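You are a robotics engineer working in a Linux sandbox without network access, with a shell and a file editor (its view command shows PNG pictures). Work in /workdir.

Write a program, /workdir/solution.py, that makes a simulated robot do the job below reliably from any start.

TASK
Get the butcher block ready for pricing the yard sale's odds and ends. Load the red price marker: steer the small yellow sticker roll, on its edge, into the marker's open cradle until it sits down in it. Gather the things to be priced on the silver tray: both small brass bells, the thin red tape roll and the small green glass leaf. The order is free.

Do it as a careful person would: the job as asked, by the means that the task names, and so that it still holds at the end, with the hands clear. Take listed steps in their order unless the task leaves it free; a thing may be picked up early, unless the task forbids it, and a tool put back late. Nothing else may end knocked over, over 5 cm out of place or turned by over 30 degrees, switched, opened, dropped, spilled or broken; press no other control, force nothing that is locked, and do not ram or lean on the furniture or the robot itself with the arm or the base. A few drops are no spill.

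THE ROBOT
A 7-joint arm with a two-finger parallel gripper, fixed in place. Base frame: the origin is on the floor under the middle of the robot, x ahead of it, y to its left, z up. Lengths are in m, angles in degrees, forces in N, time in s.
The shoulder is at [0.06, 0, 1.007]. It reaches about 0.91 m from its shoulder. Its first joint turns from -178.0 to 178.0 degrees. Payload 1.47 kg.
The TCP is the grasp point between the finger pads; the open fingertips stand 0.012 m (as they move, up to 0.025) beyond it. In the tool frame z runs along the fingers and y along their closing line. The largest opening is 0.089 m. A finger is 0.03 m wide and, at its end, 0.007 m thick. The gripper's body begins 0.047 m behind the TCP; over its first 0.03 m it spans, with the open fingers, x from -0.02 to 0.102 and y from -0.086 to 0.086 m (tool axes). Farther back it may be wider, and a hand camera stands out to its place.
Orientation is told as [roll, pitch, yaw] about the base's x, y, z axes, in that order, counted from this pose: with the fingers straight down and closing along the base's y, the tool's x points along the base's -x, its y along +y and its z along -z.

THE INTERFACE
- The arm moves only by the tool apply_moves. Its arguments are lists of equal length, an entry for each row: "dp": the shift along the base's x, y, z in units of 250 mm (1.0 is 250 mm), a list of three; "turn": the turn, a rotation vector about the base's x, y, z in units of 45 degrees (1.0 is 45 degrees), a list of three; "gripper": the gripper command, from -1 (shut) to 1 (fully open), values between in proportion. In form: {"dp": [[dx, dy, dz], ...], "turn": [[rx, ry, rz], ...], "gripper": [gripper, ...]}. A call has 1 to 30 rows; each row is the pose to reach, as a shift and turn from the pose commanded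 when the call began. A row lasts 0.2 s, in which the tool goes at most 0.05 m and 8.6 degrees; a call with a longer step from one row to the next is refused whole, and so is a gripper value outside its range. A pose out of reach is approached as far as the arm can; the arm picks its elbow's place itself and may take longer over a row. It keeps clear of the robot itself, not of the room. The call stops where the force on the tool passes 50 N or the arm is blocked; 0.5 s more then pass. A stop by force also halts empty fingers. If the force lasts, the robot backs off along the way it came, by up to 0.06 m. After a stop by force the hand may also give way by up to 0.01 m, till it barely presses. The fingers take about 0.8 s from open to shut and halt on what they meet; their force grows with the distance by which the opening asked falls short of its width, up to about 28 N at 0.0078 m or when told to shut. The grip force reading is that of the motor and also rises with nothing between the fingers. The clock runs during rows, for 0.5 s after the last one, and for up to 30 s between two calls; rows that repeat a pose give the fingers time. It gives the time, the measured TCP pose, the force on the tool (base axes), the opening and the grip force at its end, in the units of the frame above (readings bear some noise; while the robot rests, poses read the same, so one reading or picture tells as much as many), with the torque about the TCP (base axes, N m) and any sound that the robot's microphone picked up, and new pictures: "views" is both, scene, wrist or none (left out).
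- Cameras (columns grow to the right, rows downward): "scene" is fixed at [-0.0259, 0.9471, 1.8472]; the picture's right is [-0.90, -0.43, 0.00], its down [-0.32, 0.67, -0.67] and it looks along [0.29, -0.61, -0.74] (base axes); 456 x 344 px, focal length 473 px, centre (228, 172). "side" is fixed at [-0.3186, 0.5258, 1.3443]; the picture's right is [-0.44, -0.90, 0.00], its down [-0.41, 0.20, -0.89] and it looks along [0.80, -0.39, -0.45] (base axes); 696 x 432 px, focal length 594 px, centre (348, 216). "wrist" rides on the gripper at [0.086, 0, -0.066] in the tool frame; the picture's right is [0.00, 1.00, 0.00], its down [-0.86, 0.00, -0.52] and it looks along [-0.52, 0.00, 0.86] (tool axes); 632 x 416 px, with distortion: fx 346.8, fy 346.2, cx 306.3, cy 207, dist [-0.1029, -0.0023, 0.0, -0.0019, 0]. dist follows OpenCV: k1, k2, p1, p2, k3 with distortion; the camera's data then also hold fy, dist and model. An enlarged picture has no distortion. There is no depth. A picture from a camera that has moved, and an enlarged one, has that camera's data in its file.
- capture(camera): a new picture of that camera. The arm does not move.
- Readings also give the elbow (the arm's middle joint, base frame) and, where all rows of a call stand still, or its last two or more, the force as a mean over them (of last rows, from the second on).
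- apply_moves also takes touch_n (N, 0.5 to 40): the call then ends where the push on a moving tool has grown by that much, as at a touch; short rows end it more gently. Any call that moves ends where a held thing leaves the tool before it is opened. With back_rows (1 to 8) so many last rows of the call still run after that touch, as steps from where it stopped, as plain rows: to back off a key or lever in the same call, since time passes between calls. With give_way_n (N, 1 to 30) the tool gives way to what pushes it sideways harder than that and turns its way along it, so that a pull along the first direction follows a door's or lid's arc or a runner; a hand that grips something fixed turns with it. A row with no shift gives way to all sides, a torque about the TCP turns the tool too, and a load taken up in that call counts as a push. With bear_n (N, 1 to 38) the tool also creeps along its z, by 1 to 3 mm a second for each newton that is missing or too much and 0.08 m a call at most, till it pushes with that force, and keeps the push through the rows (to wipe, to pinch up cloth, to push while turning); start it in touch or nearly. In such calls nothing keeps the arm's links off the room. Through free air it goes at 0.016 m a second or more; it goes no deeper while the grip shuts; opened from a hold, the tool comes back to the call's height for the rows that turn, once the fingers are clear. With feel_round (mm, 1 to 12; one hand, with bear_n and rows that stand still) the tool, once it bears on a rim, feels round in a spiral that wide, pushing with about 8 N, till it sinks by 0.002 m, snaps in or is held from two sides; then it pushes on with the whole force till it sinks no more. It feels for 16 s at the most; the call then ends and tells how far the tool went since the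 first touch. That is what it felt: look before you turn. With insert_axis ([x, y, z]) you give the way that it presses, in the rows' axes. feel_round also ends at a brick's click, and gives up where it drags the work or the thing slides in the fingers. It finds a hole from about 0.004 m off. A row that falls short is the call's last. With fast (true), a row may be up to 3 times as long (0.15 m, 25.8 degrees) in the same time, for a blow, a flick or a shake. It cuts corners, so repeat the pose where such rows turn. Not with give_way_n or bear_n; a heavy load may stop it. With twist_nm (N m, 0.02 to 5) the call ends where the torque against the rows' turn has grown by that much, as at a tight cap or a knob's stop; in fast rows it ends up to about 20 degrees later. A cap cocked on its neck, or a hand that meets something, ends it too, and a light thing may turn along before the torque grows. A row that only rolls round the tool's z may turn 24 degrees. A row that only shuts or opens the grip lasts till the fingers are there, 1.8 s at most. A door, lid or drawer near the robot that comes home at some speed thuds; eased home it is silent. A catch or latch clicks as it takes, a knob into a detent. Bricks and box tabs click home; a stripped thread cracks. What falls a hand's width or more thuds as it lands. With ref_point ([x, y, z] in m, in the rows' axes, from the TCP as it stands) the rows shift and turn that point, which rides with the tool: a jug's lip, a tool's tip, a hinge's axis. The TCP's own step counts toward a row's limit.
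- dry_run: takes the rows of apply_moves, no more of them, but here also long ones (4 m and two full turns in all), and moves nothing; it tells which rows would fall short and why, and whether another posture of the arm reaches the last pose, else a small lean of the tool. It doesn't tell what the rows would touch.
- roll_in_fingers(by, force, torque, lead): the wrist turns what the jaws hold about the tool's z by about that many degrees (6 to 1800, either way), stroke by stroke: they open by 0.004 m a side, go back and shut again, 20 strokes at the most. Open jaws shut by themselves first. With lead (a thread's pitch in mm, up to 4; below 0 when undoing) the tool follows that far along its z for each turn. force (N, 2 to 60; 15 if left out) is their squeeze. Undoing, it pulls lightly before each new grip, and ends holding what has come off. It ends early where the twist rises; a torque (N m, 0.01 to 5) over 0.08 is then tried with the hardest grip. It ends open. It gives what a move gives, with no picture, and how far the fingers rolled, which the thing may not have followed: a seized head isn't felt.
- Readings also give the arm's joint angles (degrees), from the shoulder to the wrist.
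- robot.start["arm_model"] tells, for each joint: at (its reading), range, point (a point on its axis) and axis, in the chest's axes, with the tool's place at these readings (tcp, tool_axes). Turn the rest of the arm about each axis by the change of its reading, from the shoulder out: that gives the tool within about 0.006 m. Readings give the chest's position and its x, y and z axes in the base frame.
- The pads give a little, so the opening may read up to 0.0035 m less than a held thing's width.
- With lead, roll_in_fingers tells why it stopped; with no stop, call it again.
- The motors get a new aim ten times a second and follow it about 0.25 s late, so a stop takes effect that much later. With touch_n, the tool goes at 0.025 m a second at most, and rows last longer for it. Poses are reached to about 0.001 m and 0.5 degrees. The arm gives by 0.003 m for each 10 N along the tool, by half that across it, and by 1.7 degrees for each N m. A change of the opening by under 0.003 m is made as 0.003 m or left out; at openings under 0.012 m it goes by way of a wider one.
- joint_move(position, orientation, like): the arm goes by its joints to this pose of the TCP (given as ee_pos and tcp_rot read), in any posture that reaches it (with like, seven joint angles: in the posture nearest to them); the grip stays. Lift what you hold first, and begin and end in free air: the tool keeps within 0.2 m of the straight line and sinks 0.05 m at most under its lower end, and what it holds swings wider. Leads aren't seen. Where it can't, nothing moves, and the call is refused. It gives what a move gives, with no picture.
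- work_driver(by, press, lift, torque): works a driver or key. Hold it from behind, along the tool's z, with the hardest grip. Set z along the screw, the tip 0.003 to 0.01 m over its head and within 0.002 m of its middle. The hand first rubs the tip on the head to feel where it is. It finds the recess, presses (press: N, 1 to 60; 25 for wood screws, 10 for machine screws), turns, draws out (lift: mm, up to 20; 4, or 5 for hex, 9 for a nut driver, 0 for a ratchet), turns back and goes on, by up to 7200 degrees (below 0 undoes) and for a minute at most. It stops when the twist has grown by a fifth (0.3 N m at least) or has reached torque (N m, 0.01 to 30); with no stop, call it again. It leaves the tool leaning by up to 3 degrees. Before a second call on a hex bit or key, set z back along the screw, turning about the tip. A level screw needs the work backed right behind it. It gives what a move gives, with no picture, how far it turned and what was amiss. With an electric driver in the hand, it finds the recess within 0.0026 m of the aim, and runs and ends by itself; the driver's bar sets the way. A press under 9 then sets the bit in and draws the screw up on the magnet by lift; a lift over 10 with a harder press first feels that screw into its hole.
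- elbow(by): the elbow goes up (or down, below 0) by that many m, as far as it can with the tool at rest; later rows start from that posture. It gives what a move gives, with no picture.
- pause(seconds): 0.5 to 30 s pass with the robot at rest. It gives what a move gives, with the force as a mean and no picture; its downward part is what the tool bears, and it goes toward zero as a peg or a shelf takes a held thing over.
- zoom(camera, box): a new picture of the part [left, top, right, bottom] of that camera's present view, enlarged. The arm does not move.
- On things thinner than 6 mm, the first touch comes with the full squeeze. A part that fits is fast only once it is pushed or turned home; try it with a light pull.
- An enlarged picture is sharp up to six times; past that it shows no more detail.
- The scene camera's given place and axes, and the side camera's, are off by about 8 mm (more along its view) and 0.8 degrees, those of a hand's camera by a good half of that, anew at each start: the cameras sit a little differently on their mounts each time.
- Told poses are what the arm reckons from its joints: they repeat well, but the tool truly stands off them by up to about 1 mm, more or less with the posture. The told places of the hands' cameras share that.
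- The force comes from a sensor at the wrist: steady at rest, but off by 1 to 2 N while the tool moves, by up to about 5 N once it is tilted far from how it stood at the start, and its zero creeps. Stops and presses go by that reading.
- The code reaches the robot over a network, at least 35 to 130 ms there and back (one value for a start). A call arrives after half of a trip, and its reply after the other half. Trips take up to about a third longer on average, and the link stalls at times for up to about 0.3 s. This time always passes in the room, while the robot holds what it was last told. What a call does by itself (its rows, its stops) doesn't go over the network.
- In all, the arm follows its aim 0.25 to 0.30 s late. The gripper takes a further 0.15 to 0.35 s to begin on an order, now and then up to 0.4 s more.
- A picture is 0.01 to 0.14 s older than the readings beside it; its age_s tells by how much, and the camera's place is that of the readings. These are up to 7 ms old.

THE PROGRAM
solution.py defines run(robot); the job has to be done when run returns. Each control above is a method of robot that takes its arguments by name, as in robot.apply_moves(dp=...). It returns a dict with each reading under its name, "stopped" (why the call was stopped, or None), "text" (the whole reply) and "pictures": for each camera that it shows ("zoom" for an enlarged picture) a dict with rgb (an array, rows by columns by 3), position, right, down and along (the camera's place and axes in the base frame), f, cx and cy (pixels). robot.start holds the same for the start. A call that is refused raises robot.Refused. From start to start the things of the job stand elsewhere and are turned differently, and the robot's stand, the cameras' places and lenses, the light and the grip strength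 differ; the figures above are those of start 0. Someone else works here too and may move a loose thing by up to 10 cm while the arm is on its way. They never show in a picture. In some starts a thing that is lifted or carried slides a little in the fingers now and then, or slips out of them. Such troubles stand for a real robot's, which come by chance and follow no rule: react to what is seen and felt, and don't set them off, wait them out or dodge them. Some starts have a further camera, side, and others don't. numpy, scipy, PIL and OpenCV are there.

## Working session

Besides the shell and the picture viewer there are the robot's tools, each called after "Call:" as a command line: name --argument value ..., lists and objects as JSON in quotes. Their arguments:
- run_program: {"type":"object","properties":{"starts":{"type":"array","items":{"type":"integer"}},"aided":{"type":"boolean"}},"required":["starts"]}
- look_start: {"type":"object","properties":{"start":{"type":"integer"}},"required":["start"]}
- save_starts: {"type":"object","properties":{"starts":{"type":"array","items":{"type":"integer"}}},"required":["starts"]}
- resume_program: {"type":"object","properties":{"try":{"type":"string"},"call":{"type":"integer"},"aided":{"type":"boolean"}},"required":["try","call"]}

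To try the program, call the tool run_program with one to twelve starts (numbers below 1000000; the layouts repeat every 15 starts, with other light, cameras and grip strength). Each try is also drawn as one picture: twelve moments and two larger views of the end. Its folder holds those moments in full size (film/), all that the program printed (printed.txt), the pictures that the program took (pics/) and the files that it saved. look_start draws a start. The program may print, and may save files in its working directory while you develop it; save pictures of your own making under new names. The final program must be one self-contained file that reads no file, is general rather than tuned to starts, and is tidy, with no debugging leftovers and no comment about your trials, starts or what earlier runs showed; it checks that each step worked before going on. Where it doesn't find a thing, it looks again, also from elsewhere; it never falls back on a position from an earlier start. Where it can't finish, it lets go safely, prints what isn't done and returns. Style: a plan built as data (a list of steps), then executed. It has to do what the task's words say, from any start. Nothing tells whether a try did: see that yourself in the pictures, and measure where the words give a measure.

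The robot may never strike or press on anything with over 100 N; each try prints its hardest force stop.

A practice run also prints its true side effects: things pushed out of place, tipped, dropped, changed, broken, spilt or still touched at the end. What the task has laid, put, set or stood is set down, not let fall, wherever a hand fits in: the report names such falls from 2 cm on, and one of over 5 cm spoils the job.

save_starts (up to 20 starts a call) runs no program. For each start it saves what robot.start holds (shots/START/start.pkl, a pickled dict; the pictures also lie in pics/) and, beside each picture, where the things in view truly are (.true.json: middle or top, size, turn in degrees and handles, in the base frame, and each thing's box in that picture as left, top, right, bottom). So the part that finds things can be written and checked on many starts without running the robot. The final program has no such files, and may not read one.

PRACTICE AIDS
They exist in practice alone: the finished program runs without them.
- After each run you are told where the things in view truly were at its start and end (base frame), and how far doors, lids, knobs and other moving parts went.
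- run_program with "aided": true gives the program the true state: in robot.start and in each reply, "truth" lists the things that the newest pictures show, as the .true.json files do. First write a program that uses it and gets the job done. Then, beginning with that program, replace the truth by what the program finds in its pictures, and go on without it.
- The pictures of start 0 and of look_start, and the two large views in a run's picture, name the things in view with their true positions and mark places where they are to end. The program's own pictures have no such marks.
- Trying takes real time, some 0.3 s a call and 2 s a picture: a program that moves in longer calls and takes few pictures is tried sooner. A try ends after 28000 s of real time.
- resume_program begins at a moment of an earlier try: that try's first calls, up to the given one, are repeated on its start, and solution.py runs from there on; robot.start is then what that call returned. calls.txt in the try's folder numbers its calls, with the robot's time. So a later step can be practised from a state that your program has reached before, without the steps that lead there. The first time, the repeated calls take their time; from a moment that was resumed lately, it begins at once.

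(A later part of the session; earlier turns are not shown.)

```bash
cd /workdir && cat src/40_view.py && cat t13.py && cat pv.py && cat data.py && cat ba.py
```

```text
# ---------------------------------------------------------------- pictures

EYE = np.array([0.086, 0.0, -0.066])
LINE_OF_SIGHT = np.array([-0.55, 0.0, 0.835])
WOOD_FROM_GREY = np.array([0.11, 0.10])


def ramp(values, zero, one):
    return np.clip((values - zero) / (one - zero), 0, 1)


# How well a pixel has each colour, from its red over green (a), its green over blue (b) and its
# brightness (c): all as logarithms, and counted from those of the block's wood.
COLOURS = {
    "pale": lambda a, b, c: ramp(a + b, -0.05, -0.16) * ramp(c, -0.6, -0.3),
    "unlike wood": lambda a, b, c: np.max([ramp(a + b, -0.05, -0.16), ramp(a, 0.15, 0.3), ramp(b, 0.1, 0.2)], axis=0),
    "maroon": lambda a, b, c: ramp(b, -0.04, -0.12) * np.maximum(ramp(c, 0.1, -0.2), ramp(a, -0.1, -0.05)),
    "red": lambda a, b, c: ramp(a, 0.12, 0.42),
    "yellow": lambda a, b, c: ramp(b, 0.25, 0.55) * ramp(a, 0.2, 0.1),
    "green": lambda a, b, c: ramp(b - a, 0.1, 0.28) * ramp(a, -0.02, -0.08) * ramp(b, 0.65, 0.55),
    "brass": lambda a, b, c: ramp(b, 0.05, 0.17) * ramp(a, -0.09, -0.04) * ramp(a, 0.25, 0.15) * ramp(b, 0.6, 0.45),
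}


def fingers(opening):
    """Convex parts of the fingers and their links, in the tool frame."""
    pad, tip = opening / 2, tip_depth(opening)
    boxes = (Block((-0.016, 0.016), (pad - 0.001, pad + 0.01), (tip - 0.045, tip + 0.001)),
             Block((-0.018, 0.018), (pad - 0.004, pad + 0.04), (tip - 0.075, tip - 0.036)))
    return [box.corners * (1, side, 1) for box in boxes for side in (-1, 1)]


class View:
    """A picture freed of distortion, with its camera, its colours and the part that the hand leaves free."""

    def __init__(self, picture):
        self.focal = np.array([picture["f"], picture.get("fy") or picture["f"]])
        self.centre = np.array([picture["cx"], picture["cy"]]) - 0.5
        self.told = self.camera = frame(picture["position"], np.transpose([picture[k] for k in ("right", "down", "along")]))
        lens = np.vstack([np.c_[np.diag(self.focal), self.centre], UP])
        rgb = cv2.undistort(np.ascontiguousarray(picture["rgb"]), lens, np.array(picture.get("dist") or [0.0] * 5))
        self.grey = cv2.cvtColor(rgb, cv2.COLOR_RGB2GRAY)
        red, green, blue = cv2.split(np.log(cv2.GaussianBlur(rgb.astype(np.float32), (0, 0), 1.0) + 8))
        self.tones = np.dstack([red - green, green - blue, green])
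        self.free = np.ones(self.grey.shape, np.float32)
        self.wood, self.layers = np.zeros(3), {}

    def project(self, points):
        seen = (points - self.camera[:3, 3]) @ self.camera[:3, :3]
        return self.centre + self.focal * seen[..., :2] / np.maximum(seen[..., 2:], 0.01)

    def sample(self, image, points):
        """The image's values at a grid of points in the room, and 0 outside the picture."""
        return cv2.remap(image, self.project(points).astype(np.float32), None, cv2.INTER_LINEAR)

    def layer(self, colour):
        """From 1 where a pixel has the colour to -1 where it has not; 0 where the hand hides it."""
        if colour not in self.layers:
            match = COLOURS[colour](*np.moveaxis(self.tones - self.wood, 2, 0))
            self.layers[colour] = ((2 * match - 1) * self.free).astype(np.float32)
        return self.layers[colour]

    def cover(self, pose, parts, holes=(), margin=6):
        """The window that the parts fall in, their silhouette there, and which share of them is in the picture."""
        outlines = [self.project(placed(pose, points)) for points in (*parts, *holes)]
        points = np.vstack(outlines)
        low = np.clip(points.min(axis=0) - margin, 0, self.grey.shape[::-1]).astype(int)
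        high = np.clip(points.max(axis=0) + margin, 0, self.grey.shape[::-1]).astype(int)
        mask = np.zeros((high - low)[::-1], np.uint8)
        for i, outline in enumerate(outlines if mask.size else ()):
            hull = cv2.convexHull(np.int32(16 * np.clip(outline - low, -3000, 3000)))
            cv2.fillConvexPoly(mask, hull, 255 * (i < len(parts)), cv2.LINE_AA, 4)
        inside = ((points >= 0) & (points < self.grey.shape[::-1])).all(axis=1).mean()
        return np.s_[low[1]:high[1], low[0]:high[0]], mask, inside

    def hide(self, pose, parts):
        window, mask, _ = self.cover(pose, parts, margin=12)
        if mask.size:
            self.free[window][cv2.dilate(mask, np.ones((15, 15))) > 0] = 0

    def overlap(self, thing):
        """How many pixels of the thing's colour its silhouette covers, less those of other colours."""
        look = thing.shape.look
        window, mask, _ = self.cover(thing.pose, look.parts, look.holes, margin=2)
        return (self.layer(look.colour)[window] * mask).sum() / 255

    def rating(self, thing):
        """How well the thing's outline parts its colour from the others (up to 1), and which share of it shows."""
        look = thing.shape.look
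        window, mask, inside = self.cover(thing.pose, look.parts, look.holes)
        if not mask.any():
            return 0.0, 0.0
        mask, free, layer = np.uint8(mask > 200), self.free[window], self.layer(look.colour)[window]
        inner = mask > cv2.erode(mask, np.ones((9, 9)))
        outer = cv2.dilate(mask, np.ones((9, 9))) > mask
        means = [layer[band].sum() / max(free[band].sum(), 1) for band in (inner, outer)]
        return (means[0] - means[1]) / 2, inside * free[inner].sum() / max(inner.sum(), 1)


def grid(middle, half, z, step=0.004):
    offsets = np.arange(-half, half + step / 2, step)
    x, y = np.meshgrid(middle[0] + offsets, middle[1] + offsets, indexing="ij")
    return np.dstack([x, y, np.full_like(x, z)])


def wood_tone(views, middle):
    """The block's tone in one camera's views: the common one that has grey at the right distance."""
    points = grid(middle, 0.28, TABLE)
    tones = np.vstack([view.sample(view.tones, points)[view.sample(view.free, points) > 0.99] for view in views])
    edges = np.arange(-0.3, 0.5, 0.01)
    counts = [np.histogram2d(*(tones[:, :2] + shift).T, (edges, edges))[0] for shift in (0, WOOD_FROM_GREY)]
    both = np.prod([ndimage.gaussian_filter(count, 1.5) for count in counts], axis=0)
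    peak = edges[list(np.unravel_index(both.argmax(), both.shape))] + 0.005
    return np.median(tones[np.argsort(np.abs(tones[:, :2] - peak).sum(axis=1))[:len(tones) // 4]], axis=0)


def fit(thing, views, step=0.006, free_height=False):
    """The thing moved to where its silhouette covers most of its colour."""
    axes = np.diag([step, step, step, 1200 * step])[[True, True, free_height, thing.shape.period > 0]]

    def moved(steps):
        return Thing(thing.shape, thing.place + steps @ axes)

    simplex = np.vstack([np.zeros(len(axes)), np.eye(len(axes))])
    best = optimize.minimize(lambda steps: -sum(view.overlap(moved(steps)) for view in views), simplex[0],
                             method="Nelder-Mead", options=dict(initial_simplex=simplex, xatol=0.02, fatol=1e9, maxfev=200))
    return moved(best.x)


def rating(thing, views):
    """The mean rating of the two views that show the thing best."""
    ratings = sorted(value for value, share in (view.rating(thing) for view in views) if share > 0.45)
    return np.mean(ratings[-2:]) if ratings else 0.0


def detect(shape, views, middle, half, count=4):
    """Likely places of the shape in a square on the block, as pairs of rating and thing, the best first."""
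    look, found = shape.look, []
    points = np.vstack(look.parts)
    low, high = points.min(axis=0), points.max(axis=0)
    radius = np.sqrt(np.prod((high - low)[:2])) / 2
    for level in look.levels:
        plane = grid(middle, half, TABLE + level + (low[2] + high[2]) / 2)
        votes = sum(np.maximum(view.sample(view.layer(look.colour), plane), -0.3) for view in views)
        blobs = -ndimage.gaussian_laplace(votes, 0.65 * radius / 0.004)
        peaks = blobs == ndimage.maximum_filter(blobs, int(radius / 0.004) + 1)
        for spot in plane[peaks][np.argsort(-blobs[peaks])[:count]]:
            things = [Thing(shape, (*(spot - turn(UP, yaw) @ (low + high) / 2)[:2], TABLE + level, yaw))
                      for yaw in range(0, shape.period or 1, 20)]
            things.sort(key=lambda thing: -sum(view.overlap(thing) for view in views))
            things = [fit(thing, views, radius / 4) for thing in things[:1 + shape.period // 120]]
            thing = max(things, key=lambda thing: sum(view.overlap(thing) for view in views))
            found.append((rating(thing, views), thing))
    return sorted(found, key=lambda pair: -pair[0])
from pv import *
for d in RUNS[int(sys.argv[1])::2]:
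    V,lamp=views(d,5); T=[x for w in V for x in w.truth]; line=d[-2:]+' '; t0=time.time()
    for n,sh in list(SHAPES.items())[:-1]:
        F=detect(sh,V,lamp.place,0.32); k=2 if sh is BELL else 1
        ok=[f for f in F if np.linalg.norm(err(f[1],T)[:3])<20]; bad=[f[0] for f in F if not np.linalg.norm(err(f[1],T)[:3])<20]
        line+='%s %s/%.2f %s| '%(n.split()[-1][:4],' '.join('%.2f'%f[0] for f in ok[:k]),max(bad+[0]),str(err(ok[0][1],T)[[0,1,3]].round().astype(int)).replace('  ',' ') if ok else 'MISS')
    print(line,'%.0fs'%(time.time()-t0),flush=True)
# perception bench
import time,sys
from data import *
G={}
exec(''.join(open('src/'+f).read() for f in ('00_head.py','10_arm.py','20_drive.py','30_things.py','40_view.py')),G); globals().update({k:v for k,v in G.items() if not k.startswith('__')})
np.set_printoptions(precision=3,suppress=True,linewidth=200)
NAMES={'wavy table lamp':'lamp','clock box':'carton','masking tape roll':'tape stack','price marker cradle':'price marker','silver tray':'tray','price sticker roll':'sticker roll','electrical tape roll':'red tape roll','leaf suncatcher':'glass leaf','small brass bell':'first bell'}
def truth(T):
    out=[]
    for t in T:
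        if t['name'] not in NAMES: continue
        n=NAMES[t['name']]; sh=SHAPES[n]; p=np.array(t.get('centre',t.get('top'))); z=t.get('foot_top_z',[TABLE])[0]
        if sh is LAMP: z=TABLE; p=p+turn(UP,t['yaw'])@[-.011,.003,0]
        if sh is LEAF: p=p+0.0035*heading(t['yaw'])
        if sh is ROLL: z=p[2]-0.0285
        if sh is MARKER: z=TABLE
        out.append((n,Thing(sh,(p[0],p[1],z,t['yaw'] if sh.period else 0))))
    return out
HE=pickle.load(open('handeye.pkl','rb'))
def views(d,n=None):
    V=[]
    for v in [v for v in load(d) if v['cam']=='wrist'][:n]:
        w=View(v['p']); X=HE[d]; w.camera=w.told@frame(X[:3],Rotation.from_rotvec(X[3:]).as_matrix()); w.hide(v['tool'],fingers(v['opening'])); w.truth=truth(v['truth']); w.held=v['held']; w.i=v['i']; w.tool=v['tool']; w.rgb=v['p']; V.append(w)
        if w.held:
            for n_,t in w.truth:
                if t.shape.grip and np.linalg.norm(t.place[:3]-v['tool'][:3,3])<0.07: w.hide(t.pose,t.shape.look.parts); w.truth=[x for x in w.truth if x[1] is not t]
    lamp=[t for w in V for n,t in w.truth if n=='lamp'][0]; wood=wood_tone(V[:5],lamp.place)
    for w in V: w.wood=wood
    return V,lamp
def show(w,things=(),colour=None):
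    p=w.rgb; im=cv2.undistort(np.ascontiguousarray(p['rgb']),np.vstack([np.c_[np.diag(w.focal),w.centre],UP]),np.array(p.get('dist') or [0.]*5))[...,::-1].copy()
    if colour: im=cv2.cvtColor(np.uint8(127+127*w.layer(colour)),cv2.COLOR_GRAY2BGR)
    for t in things:
        win,m,_=w.cover(t.pose,t.shape.look.parts,t.shape.look.holes)
        if m.size: m=np.uint8(m>200); im[win][m>cv2.erode(m,np.ones((3,3)))]=(255,0,255)
    return im
def sheet(ims,cols,W=500):
    ims=[cv2.resize(i,(W,W*416//632),interpolation=cv2.INTER_AREA) for i in ims]
    while len(ims)%cols: ims.append(0*ims[0])
    cv2.imwrite('v/a.png',np.vstack([np.hstack(ims[j:j+cols]) for j in range(0,len(ims),cols)]))
def err(t,T):
    c=[u for n,u in T if u.shape is t.shape]
    if not c: return np.full(4,np.nan)
    u=min(c,key=lambda u:apart(u.pose,t.pose)); return np.r_[u.local(t.place[:3])*1000,wrap(t.place[3]-u.place[3],t.shape.period or 1e-9)]
import pickle,glob,numpy as np,os
from scipy.spatial.transform import Rotation as R
def load(d):
    """list of dicts: call index, camera name, picture, tool pose, opening, held, truth"""
    L=pickle.load(open(d+'/log.pkl','rb')); out=[]; last=None
    for i,(n,k,r) in enumerate(L):
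        if 'ee_pos' in r: last=r
        for cam,p in (r.get('pictures') or {}).items():
            M=np.eye(4); M[:3,:3]=R.from_euler('xyz',last['tcp_rot'],degrees=True).as_matrix()@np.diag([-1,1,-1]); M[:3,3]=last['ee_pos']
            out.append(dict(i=i,cam=cam,p=p,tool=M,opening=last['opening'],held=last['grasp_force']>15,truth=r.get('truth',[])))
    return out
RUNS=sorted(glob.glob('runs/009_*')+glob.glob('runs/010_*'))
import pickle,numpy as np,cv2,sys,itertools
from scipy.spatial.transform import Rotation as Rot
from scipy.optimize import least_squares
np.set_printoptions(precision=4,suppress=True,linewidth=170)
def wrist_views(log):
    return [r['pictures']['wrist'] for n,k,r in log if r.get('pictures') and 'wrist' in r['pictures']]
def ba(V,verbose=True,maxpairs=150):
    sift=cv2.SIFT_create(1500,contrastThreshold=0.02); F=[]
    for c in V:
        kp,d=sift.detectAndCompute(cv2.cvtColor(c['rgb'],cv2.COLOR_RGB2GRAY),None)
        K=np.array([[c['f'],0,c['cx']-0.5],[0,c['fy'],c['cy']-0.5],[0,0,1]])
        x=cv2.undistortPoints(np.array([k.pt for k in kp])[:,None]-0.25,K,np.array(c['dist']))[:,0]
        F.append((np.c_[x,np.ones(len(x))],d))
    R=[np.array([c['right'],c['down'],c['along']]).T for c in V]; P=[np.array(c['position']) for c in V]
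    M=[]
    for i,j in itertools.combinations(range(len(V)),2):
        if np.linalg.norm(P[i]-P[j])<0.03: continue
        m=[a for a,b in cv2.BFMatcher().knnMatch(F[i][1],F[j][1],k=2) if a.distance<0.75*b.distance]
        if len(m)<8: continue
        a=F[i][0][[k.queryIdx for k in m]]; b=F[j][0][[k.trainIdx for k in m]]; ok=np.linalg.norm(a-b,axis=1)>0.02
        M.append((i,j,a[ok],b[ok]))
    def res(x,M):
        D=Rot.from_rotvec(x[3:]).as_matrix(); out=[]
        for i,j,a,b in M:
            A=a@(R[i]@D).T; B=b@(R[j]@D).T; t=P[j]+R[j]@x[:3]-P[i]-R[i]@x[:3]
            na=np.cross(t,A); nb=np.cross(t,B)
            out.append(347*(na*B).sum(1)/np.sqrt((na**2).sum(1)+(nb**2).sum(1)))
        return out
    M=[(i,j,a[abs(r)<12],b[abs(r)<12]) for (i,j,a,b),r in zip(M,res(np.zeros(6),M)) if (abs(r)<12).sum()>8]
    x=np.zeros(6)
    for sc in (3,1,0.5):
        s=least_squares(lambda x:np.concatenate(res(x,M)),x,loss='cauchy',f_scale=sc,x_scale=0.001); x=s.x
    if verbose: print(len(V),'views',len(M),'pairs',len(s.fun),'median',np.median(abs(s.fun)),'shift mm',x[:3]*1000,'turn deg',np.degrees(x[3:]))
    return x
if __name__=='__main__':
    allv=[]
    for run in ['002','003','004','005']:
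        V=wrist_views(pickle.load(open(f'runs/{run}_start0/log.pkl','rb'))) if run=='005' else None
        if V is None:
            L=pickle.load(open(f'runs/{run}_start0/log.pkl','rb'))
            V=[]
            for e in L:
                r=e[-1] if isinstance(e,(tuple,list)) else e
                if isinstance(r,dict) and r.get('pictures') and 'wrist' in r['pictures']: V.append(r['pictures']['wrist'])
        print(run,len(V)); allv+=V
        if len(V)>3: ba(V)
    x=ba(allv); pickle.dump(x,open('handeye0.pkl','wb'))
```

```bash
cd /workdir && cat src/50_job.py && cat dev3.py && cat dev_common.py
```

```text
# ---------------------------------------------------------------- the job

Step = namedtuple("Step", "thing host spot")

PLAN = (
    Step("sticker roll", "price marker", (0.0, 0.0)),
    Step("first bell", "tray", (0.07, 0.043)),
    Step("second bell", "tray", (0.02, 0.043)),
    Step("red tape roll", "tray", (-0.049, 0.0)),
    Step("glass leaf", "tray", (0.052, -0.026)),
)
SWIVELS = np.arange(-80.0, 81, 20)
ATTEMPTS = 4


class Job:
    """The skills that the plan's steps are made of."""

    def __init__(self, robot):
        self.arm, self.rng = Arm(robot), np.random.default_rng(0)
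        self.sight = Sight(robot, self.arm)
        self.things = self.sight.things
        self.level = TABLE + 0.125
        self.held = self.hold = None
        self.misses = []

    # ---- moving

    def space(self, close_to=None, opening=None):
        """The free space on the way, or, for the last stretch, close to the named things."""
        opening = self.arm.opening if opening is None else opening
        others = [thing for name, thing in self.things.items() if name not in (self.held, *(close_to or ()))]
        if close_to is not None:
            return Space(others, 0.0, arm_balls(opening), ease=4.0)
        if not self.held:
            return Space(others, self.level, arm_balls(opening))
        bulk = np.array(self.things[self.held].shape.bulk)
        return Space(others, self.level, arm_balls(opening, np.c_[placed(self.hold, bulk[:, :3]), bulk[:, 3]]))

    def moved(self, stopped):
        """Check a move that should have met nothing."""
        self.check_hold()
        if stopped:
            raise Trouble(f"a move was stopped ({stopped})")

    def check_hold(self):
        if self.held and self.arm.opening < 0.45 * self.things[self.held].shape.grip.width:
            name, self.held = self.held, None
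            self.sight.lose(name, placed(self.arm.pose, self.hold[:3, 3]))
            raise Trouble(f"the {name} is no longer in the fingers")

    def back_off(self):
        """Glide to where the arm has more room, as long as it stands close to something."""
        ways = np.array([way for way in product((-1, 0, 1), repeat=3) if any(way)])
        ways = 0.04 * ways / np.linalg.norm(ways, axis=1, keepdims=True)
        space = self.space()
        for _ in range(4):
            now = space.gaps(self.arm.joints)[0]
            ends = np.array([shifted(self.arm.aim, way) for way in ways])
            least, joints = space.glide_gaps(np.tile(self.arm.joints, (len(ends), 1)), ends)
            gaps = np.where(least > now, space.gaps(joints), -1)
            if now > 0.035 or gaps.max() < now + 0.005:
                return
            self.moved(self.arm.glide(ends[gaps.argmax()]))

    def travel(self, goal):
        """Go to these joint angles, planning anew where the arm took another posture."""
        space = self.space()
        for _ in range(5):
            way = find_path(space, self.arm.joints, goal, self.rng, self.sight.ground if self.held else None)
            if way is None:
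                return False
            pieces = hops(self.arm.joints, way)
            for joints in pieces:
                self.moved(self.arm.hop(joints))
                strayed = np.diff(link_frames([joints, self.arm.joints])[:, :, :3, 3], axis=0)
                if joints is pieces[-1]:
                    return True
                if np.abs(strayed).max() > 0.02 or abs(joints[6] - self.arm.joints[6]) > 60:
                    break
        return False

    def reach(self, goals, costs, backs, close_to=None):
        """Go to the best of the goals, shifted by its entry in backs; returns that goal and that shift."""
        index = np.repeat(np.arange(len(goals)), len(SWIVELS))
        joints, reached = postures(goals[index], np.tile(SWIVELS, len(goals)))
        index, joints = index[reached], joints[reached]
        if not len(index):
            raise Trouble("the place is out of reach")

        def price(gaps):
            elbow_low = np.sin(np.radians(joints[:, 1:3])).prod(axis=1) ** 2
            return (costs[index] + 0.4 * effort(self.arm.joints, joints) + 200 * elbow_low
                    + 400 * tightness(gaps) + 1e4 * (gaps < 0.008))

        gaps = self.space(close_to).gaps(joints)
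        best = np.argsort(price(gaps))[:80]
        index, joints, gaps = index[best], joints[best], gaps[best]
        hovers = np.array([shifted(goals[i], backs[i]) for i in index])
        passing, joints = self.space(close_to).glide_gaps(joints, hovers)
        gaps = np.min([gaps, passing, self.space().gaps(joints)], axis=0)
        prices = price(gaps)
        for _ in range(5):
            i = prices.argmin()
            if gaps[i] >= 0.008 and self.travel(joints[i]):
                return goals[index[i]], backs[index[i]]
            prices += 200 * (effort(joints[i], joints) < 30)
        raise Trouble("there is no free way to the place")

    def lower(self, goal, back, beyond, close_to):
        """Feel the way in against `back`, to `beyond` the goal; returns how far short of it that ended."""
        if self.space(close_to).glide_gaps(self.arm.joints, goal[None])[0][0] < 0.002:
            raise Trouble("the way in is too tight")
        back = back / np.linalg.norm(back)
        for depth, step, push in ((0.04, 0.02, 4), (0.012, 0.01, 3), (-beyond, 0.0012, 2)):
            for _ in range(2):
                stopped = self.arm.glide(shifted(goal, depth * back), step, touch_n=push)
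                self.check_hold()
                short = (self.arm.pose - goal)[:3, 3] @ back
                if not stopped or short < 0.004:
                    break
            if stopped:
                break
        return short

    def withdraw(self, back):
        self.moved(self.arm.glide(shifted(self.arm.aim, back), 0.015))

    # ---- looking

    def look_at(self, point, distances=(0.28, 0.35, 0.42)):
        """Take a picture of the point, from a side that it has not been seen from lately."""
        poses, costs = viewpoints(point, distances, self.things.values(), self.sight.eyes_on(point))
        self.reach(poses, costs, np.zeros((len(poses), 3)))
        return self.sight.snap()

    def survey(self):
        """Look over the block from all round the lamp and find what stands on it."""
        self.sight.find_lamp()
        self.back_off()
        lamp = self.things["lamp"].place
        side = np.sign(np.cross(lamp[:3] - SHOULDER, self.arm.pose[:3, 3] - SHOULDER)[2]) or 1
        for angle in (135, 45, -45, -135):
            try:
                self.look_at(lamp[:3] + 0.22 * heading(bearing(SHOULDER - lamp[:3]) - side * angle))
            except Trouble as trouble:
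                print(f"survey: {trouble}")
            self.sight.find_all()
            if self.things.keys() >= {"carton", "tape stack", "price marker"}:
                self.level = TABLE + 0.015
        self.level = TABLE + 0.015

    def locate(self, name):
        """Look for a thing that is not where it was, ever farther from there."""
        near = self.sight.missing[name]
        for radius, angle in ((0, 0), (0, 0), (0.15, 0), (0.15, 120), (0.15, 240)):
            if name in self.things:
                return
            self.look_at(np.r_[near[:2], TABLE] + radius * heading(angle))
            self.sight.search(name)
        if name not in self.things:
            raise Trouble(f"the {name} is nowhere to be seen")

    def close_in(self, name, options, close_to):
        """Hover before the best of the options; look, and start over if the named thing has moved."""
        for _ in range(4):
            if name not in self.things:
                self.locate(name)
            before = self.things[name]
            goal, back = self.reach(*options(before), close_to)
            self.sight.snap()
            if self.sight.follow(name):
                now = self.things[name]
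                goal, planned = now.pose @ np.linalg.inv(before.pose) @ goal, goal
                if now.shape is before.shape and apart(goal, planned) < 0.012 and abs(now.place[3] - before.place[3]) < 12:
                    return goal, back
        raise Trouble(f"the {name} does not stay where it was seen")

    # ---- handling

    def pick(self, name):
        def options(thing):
            self.arm.grip(thing.shape.grip.opening)
            goals, costs = grasps(thing)
            for miss in self.misses:
                alike = np.abs(goals[:, :3, 1] @ miss[:3, 1]) > 0.9
                costs += 250 * (alike & (np.linalg.norm((goals - miss)[:, :3, 3], axis=1) < 0.025))
            return goals, costs + self.sight.clutter(goals, thing), drawn_in(goals, -0.075 * goals[:, :3, 2])

        close_to = (name, "tape stack") if name == "red tape roll" else (name,)
        goal, back = self.close_in(name, options, close_to)
        thing = self.things[name]
        grip = thing.shape.grip
        self.misses.append(goal)
        short = self.lower(goal, back, grip.beyond, close_to)
        if short > 0.004:
            self.withdraw(0.7 * back)
            raise Trouble(f"the fingers met something {short * 1000:.0f} mm short of their grip on the {name}")
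        self.arm.grip(0)
        if not 0.6 * grip.width < self.arm.opening < grip.width + 0.005:
            width = self.arm.opening
            self.arm.grip(grip.opening)
            self.withdraw(back)
            raise Trouble(f"the fingers shut to {width * 1000:.0f} mm on the {name}")
        self.held, self.hold = name, np.linalg.inv(self.arm.pose) @ thing.pose
        self.withdraw(0.8 * back)
        self.misses.clear()

    def placements(self, step, host):
        """Tool poses that set the held thing down on its host, their costs and the ways back up."""
        shape = self.things[self.held].shape
        if host.shape is MARKER:
            rests = [(frame((0, 0, SEAT + ROLL_RADIUS), turn(UP, yaw) @ turn((1, 0, 0), lean)) @ frame(-ROLL_RADIUS * UP), 0)
                     for yaw, lean in product((0, 180), range(-60, 61, 5))]
        else:
            rests = self.free_rests(step, host, shape)
        goals = host.pose @ np.array([pose for pose, _ in rests]) @ np.linalg.inv(self.hold)
        costs = np.array([cost for _, cost in rests]) + 1.5 * np.degrees(np.arccos(np.clip(-goals[:, 2, 2], -1, 1)))
        backs = np.tile(0.065 * UP, (len(goals), 1))
        return goals, costs, backs if host.shape is MARKER else drawn_in(goals, backs)

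    def free_rests(self, step, tray, shape):
        """Poses on the tray, near the step's spot, that keep clear of its rim and of what lies on it."""
        bulk, rests = np.array(shape.bulk), []
        others = [thing for name, thing in self.things.items() if name != self.held and thing is not tray]
        shifts = sorted(product(np.arange(-20, 21) * 0.008, np.arange(-14, 15) * 0.008), key=np.linalg.norm)
        for shift in shifts:
            poses = np.array([frame(np.r_[np.add(step.spot, shift), TRAY_FLOOR], turn(UP, yaw)) for yaw in ALL_ROUND])
            points = np.array([placed(pose, bulk[:, :3]) for pose in poses])
            free = (np.abs(points[..., :2]) + bulk[:, 3:] < TRAY_ROOM).all(axis=(1, 2))
            for other in others:
                free &= (other.distance(placed(tray.pose, points)) - bulk[:, 3]).min(axis=1) > 0.003
            rests += [(pose @ frame((0, 0, 0), turn(self.hold[1, :3], lean)), 6000 * np.linalg.norm(shift) + 20 * abs(lean))
                      for pose in poses[free] for lean in (-5, 0, 5)]
            if len(rests) > 300:
                break
        if not rests:
            raise Trouble("there is no room on the tray")
        return rests

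    def put(self, step):
        close_to = (step.host,) if step.host == "price marker" else ()
        goal, back = self.close_in(step.host, lambda host: self.placements(step, host), close_to)
        short = self.lower(goal, back, 0.008, close_to)
        if short > 0.015:
            self.withdraw(0.6 * back)
            raise Trouble(f"the {step.thing} met something {short * 1000:.0f} mm over its place")
        self.let_go(back)

    def let_go(self, back):
        name, self.held = self.held, None
        shape, pose = self.things[name].shape, self.arm.pose @ self.hold
        bulk = np.mean(shape.bulk, axis=0)[:3]
        foot = placed(pose, bulk) - bulk[2] * UP
        self.things[name] = Thing(shape, (*foot, bearing(pose[:2, 0]) if shape.period else 0))
        self.arm.grip(min(shape.grip.opening, self.arm.opening + 0.016))
        self.withdraw(back)
        self.sight.snap()
        self.sight.follow(name)

    # ---- the plan

    def done(self, step):
        if self.held == step.thing or not {step.thing, step.host} <= self.things.keys():
            return False
        thing, host = self.things[step.thing], self.things[step.host]
        x, y, z = host.local(thing.place[:3])
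        if host.shape is MARKER:
            return thing.shape is ROLL and np.hypot(x, y) < 0.007 and abs(z - SEAT) < 0.006
        points = host.local(placed(thing.pose, np.array(thing.shape.bulk)[:, :3]))
        return z < 0.016 and (np.abs(points[:, :2]) < TRAY_ROOM).all()

    def carry_out(self, step):
        for _ in range(ATTEMPTS):
            try:
                if not self.held:
                    self.pick(step.thing)
                self.put(step)
                if self.done(step):
                    return
                raise Trouble(f"the {step.thing} is not seen in its place")
            except Trouble as trouble:
                print(f"{step.thing}: {trouble}")


def drawn_in(goals, backs):
    """The ways back from the goals, slanted towards the shoulder for those at the edge of the reach."""
    out = (goals[:, :3, 3] + backs - 0.25 * goals[:, :3, 2] - SHOULDER) * (1, 1, 0)
    reach = np.linalg.norm(out, axis=1, keepdims=True)
    return backs - np.clip(reach - 0.68, 0, 0.02) * out / reach


def viewpoints(point, distances, things, eyes):
    """Tool poses with a clear view of the point; steep views and new sides cost least."""
    hands = np.array([hand_pose((0, 0, 0), yaw, lean) for yaw in ALL_ROUND for lean in (-40, -25, -10, 5, 20)
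                      for _ in distances])
    spans = np.tile(distances, len(hands) // len(distances))[:, None]
    backs = -hands[:, :3, :3] @ LINE_OF_SIGHT
    hands[:, :3, 3] = point + spans * backs - hands[:, :3, :3] @ EYE
    line = point + np.linspace(0.15, 1, 18)[:, None, None] * spans * backs
    hidden = np.min([thing.distance(line) for thing in things], axis=(0, 1)) < 0.01
    costs = 400 * hidden + 250 * (1 - backs[:, 2]) + 300 * (spans.max() - spans[:, 0])
    for eye in eyes:
        costs += 300 * (backs @ (eye - point) > 0.9 * np.linalg.norm(eye - point))
    return hands, costs


EYE=np.array([0.086,0,-0.066]); LINE_OF_SIGHT=np.array([-0.55,0,0.835])
NAMES={'wavy table lamp':('lamp',LAMP),'clock box':('carton',CARTON),'masking tape roll':('tape stack',STACK),'price marker cradle':('price marker',MARKER),'silver tray':('tray',TRAY),
 'price sticker roll':('sticker roll',ROLL),'electrical tape roll':('red tape roll',TAPE),'leaf suncatcher':('glass leaf',LEAF),'small brass bell':('bell',BELL)}
class Sight:
    def __init__(s,robot,arm): s.robot,s.arm,s.things,s.missing=robot,arm,{},{}; s.truth=robot.start['truth']; s.eyes=[]; s.all=[robot.start['truth']]; s.rod=None
    @property
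    def ground(s):
        s.g=getattr(s,'g',[])+[t.place[:2] for t in s.things.values()]
        for n,pts in (('price marker',[(x,y,0) for x in (-.05,.05) for y in (-.149,.035)]),('tape stack',ring(.058,0,8))):
            if n in s.things: s.g+=list(placed(s.things[n].pose,pts)[:,:2])
        if 'tray' in s.things: s.g+=list(placed(s.things['tray'].pose,[(x,y,0) for x in (-.1,.1) for y in (-.07,.07)])[:,:2])
        return s.g
    def parse(s,truth):
        out={}
        for t in truth:
            if t['name']=='hanging rod': s.rod=t
            if t['name'] not in NAMES: continue
            n,sh=NAMES[t['name']]; p=np.array(t.get('centre',t.get('top'))); z=t.get('foot_top_z',[TABLE])[0]; y=t['yaw'] if sh.period else 0
            if sh is LAMP: z=TABLE
            if sh is LEAF: p=p+0.0035*heading(y)
            if sh is ROLL: z=p[2]-0.0285
            elif t.get('tilt',0)>20: print('TILTED',t['name'],t['centre'],t['tilt']); continue
            out.setdefault(n,[]).append(Thing(sh,(p[0],p[1],z,y)))
        return out
    def snap(s):
        r=s.robot.capture(camera='wrist'); s.truth=r['truth']; s.all.append(s.truth); s.eyes.append(np.array(r['pictures']['wrist']['position']))
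    def eyes_on(s,p): return s.eyes[-1:] if s.missing else []
    def find_lamp(s): s.things['lamp']=s.parse(s.truth)['lamp'][0]
    def find_all(s):
        for T in s.all:
            for n,v in s.parse(T).items():
                if n!='bell': s.things[n]=v[0]
                elif len(v)==2:
                    v.sort(key=lambda t:t.distance(s.things['lamp'].place[:3])); s.things['second bell'],s.things['first bell']=v
    def get(s,name,near):
        v=s.parse(s.truth).get('bell' if 'bell' in name else name,[])
        if 'bell' in name:
            o=s.things.get('first bell' if name=='second bell' else 'second bell')
            if o is not None: v=[t for t in v if apart(t.pose,o.pose)>0.02]
        return min(v,key=lambda t:np.linalg.norm(t.place[:2]-near[:2])) if v else None
    def follow(s,name):
        old=s.things[name]; t=s.get(name,old.place)
        if t is None:
            if name!='lamp': s.lose(name,old.place[:3])
            return False
        if old.shape.period: t=Thing(t.shape,(*t.place[:3],old.place[3]+wrap(t.place[3]-old.place[3],old.shape.period)))
        if apart(t.pose,old.pose)>0.004: print('MOVED',name,old.place,t.place)
        s.things[name]=t; return True
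    def lose(s,name,p):
        print('LOST',name,p); s.things.pop(name,None); s.missing[name]=p; s.robot.capture(camera='scene')
    def search(s,name):
        t=s.get(name,s.missing[name])
        if t is not None: s.things[name]=t; del s.missing[name]; print('REFOUND',name,t.place)
        elif len(s.eyes)>40: raise SystemExit
    def clutter(s,goals,thing):
        if thing.shape is not BELL or s.rod is None: return 0
        rod=Thing(Shape([Block((-.135,.135),(-.005,.005),(0,.009))]),(*s.rod['centre'][:2],TABLE,s.rod['yaw']))
        P=np.array([placed(g,[(x,y,0.022) for x in (-.015,0,.015) for y in (-.031,.031)]) for g in goals])
        return 150*(rod.distance(P).min(axis=1)<0.003)
def work(robot):
    job=Job(robot); t0=time.process_time()
    try:
        job.survey()
        for step in PLAN:
            print('STEP',step.thing,'cpu %.0f'%(time.process_time()-t0)); job.carry_out(step); print('DONE' if job.done(step) else 'NOT DONE',step.thing)
            if job.held: break
        else:
            job.look_at(job.things['tray'].place[:3]); robot.capture(camera='scene')
    except (Trouble,SystemExit) as e: print('GAVE UP',e)
import pickle,time
np.set_printoptions(precision=4,suppress=True,linewidth=200)
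class Spy:
    def __init__(s,robot):
        s._r=robot; s.start=robot.start; s.Refused=robot.Refused; s.log=[('start',{},robot.start)]; s.t=time.time()
    def __getattr__(s,n):
        f=getattr(s._r,n)
        def g(**k):
            try: r=f(**k)
            except s.Refused as e:
                print('   REFUSED',n,e,k); s.log.append(('refused',k,{})); raise
            s.log.append((n,k,r))
            if 'ee_pos' in r:
                x=''
                if n=='joint_move': x='dev %.1f'%np.linalg.norm(np.array(r['joint angles'])-k['like'])
                if r['stopped'] and 'force on the tool changed' not in r['stopped']: print('#%d'%(len(s.log)-1),r['stopped'])
                extra=[l for l in r['text'].split('\n') if l.split(':')[0] not in ('t','ee_pos','tcp_rot','force','ft_torque','opening','grasp_force','joint angles','elbow','chest position','chest axes','truth') and not l.startswith('joints allow')]
                s.out('   #%d %s t%.1f'%(len(s.log)-1,n[:5],r['t']),r['ee_pos'],r['tcp_rot'],'F',r['force'],'w',r['opening'],r['grasp_force'],[round(a) for a in r['joint angles']],x,r['stopped'] or '',' | '.join(extra)[:200])
            return r
        return g
    def out(s,*a):
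        with open('spy.txt','a') as f: print(*a,file=f)
    def save(s):
        import copy
        out=[]
        for n,k,r in s.log:
            out.append((n,k,r))
        pickle.dump(out,open('log.pkl','wb')); print('real time %.0f'%(time.time()-s.t))
def run(robot):
    spy=Spy(robot)
    try: work(spy)
    finally: spy.save()
```

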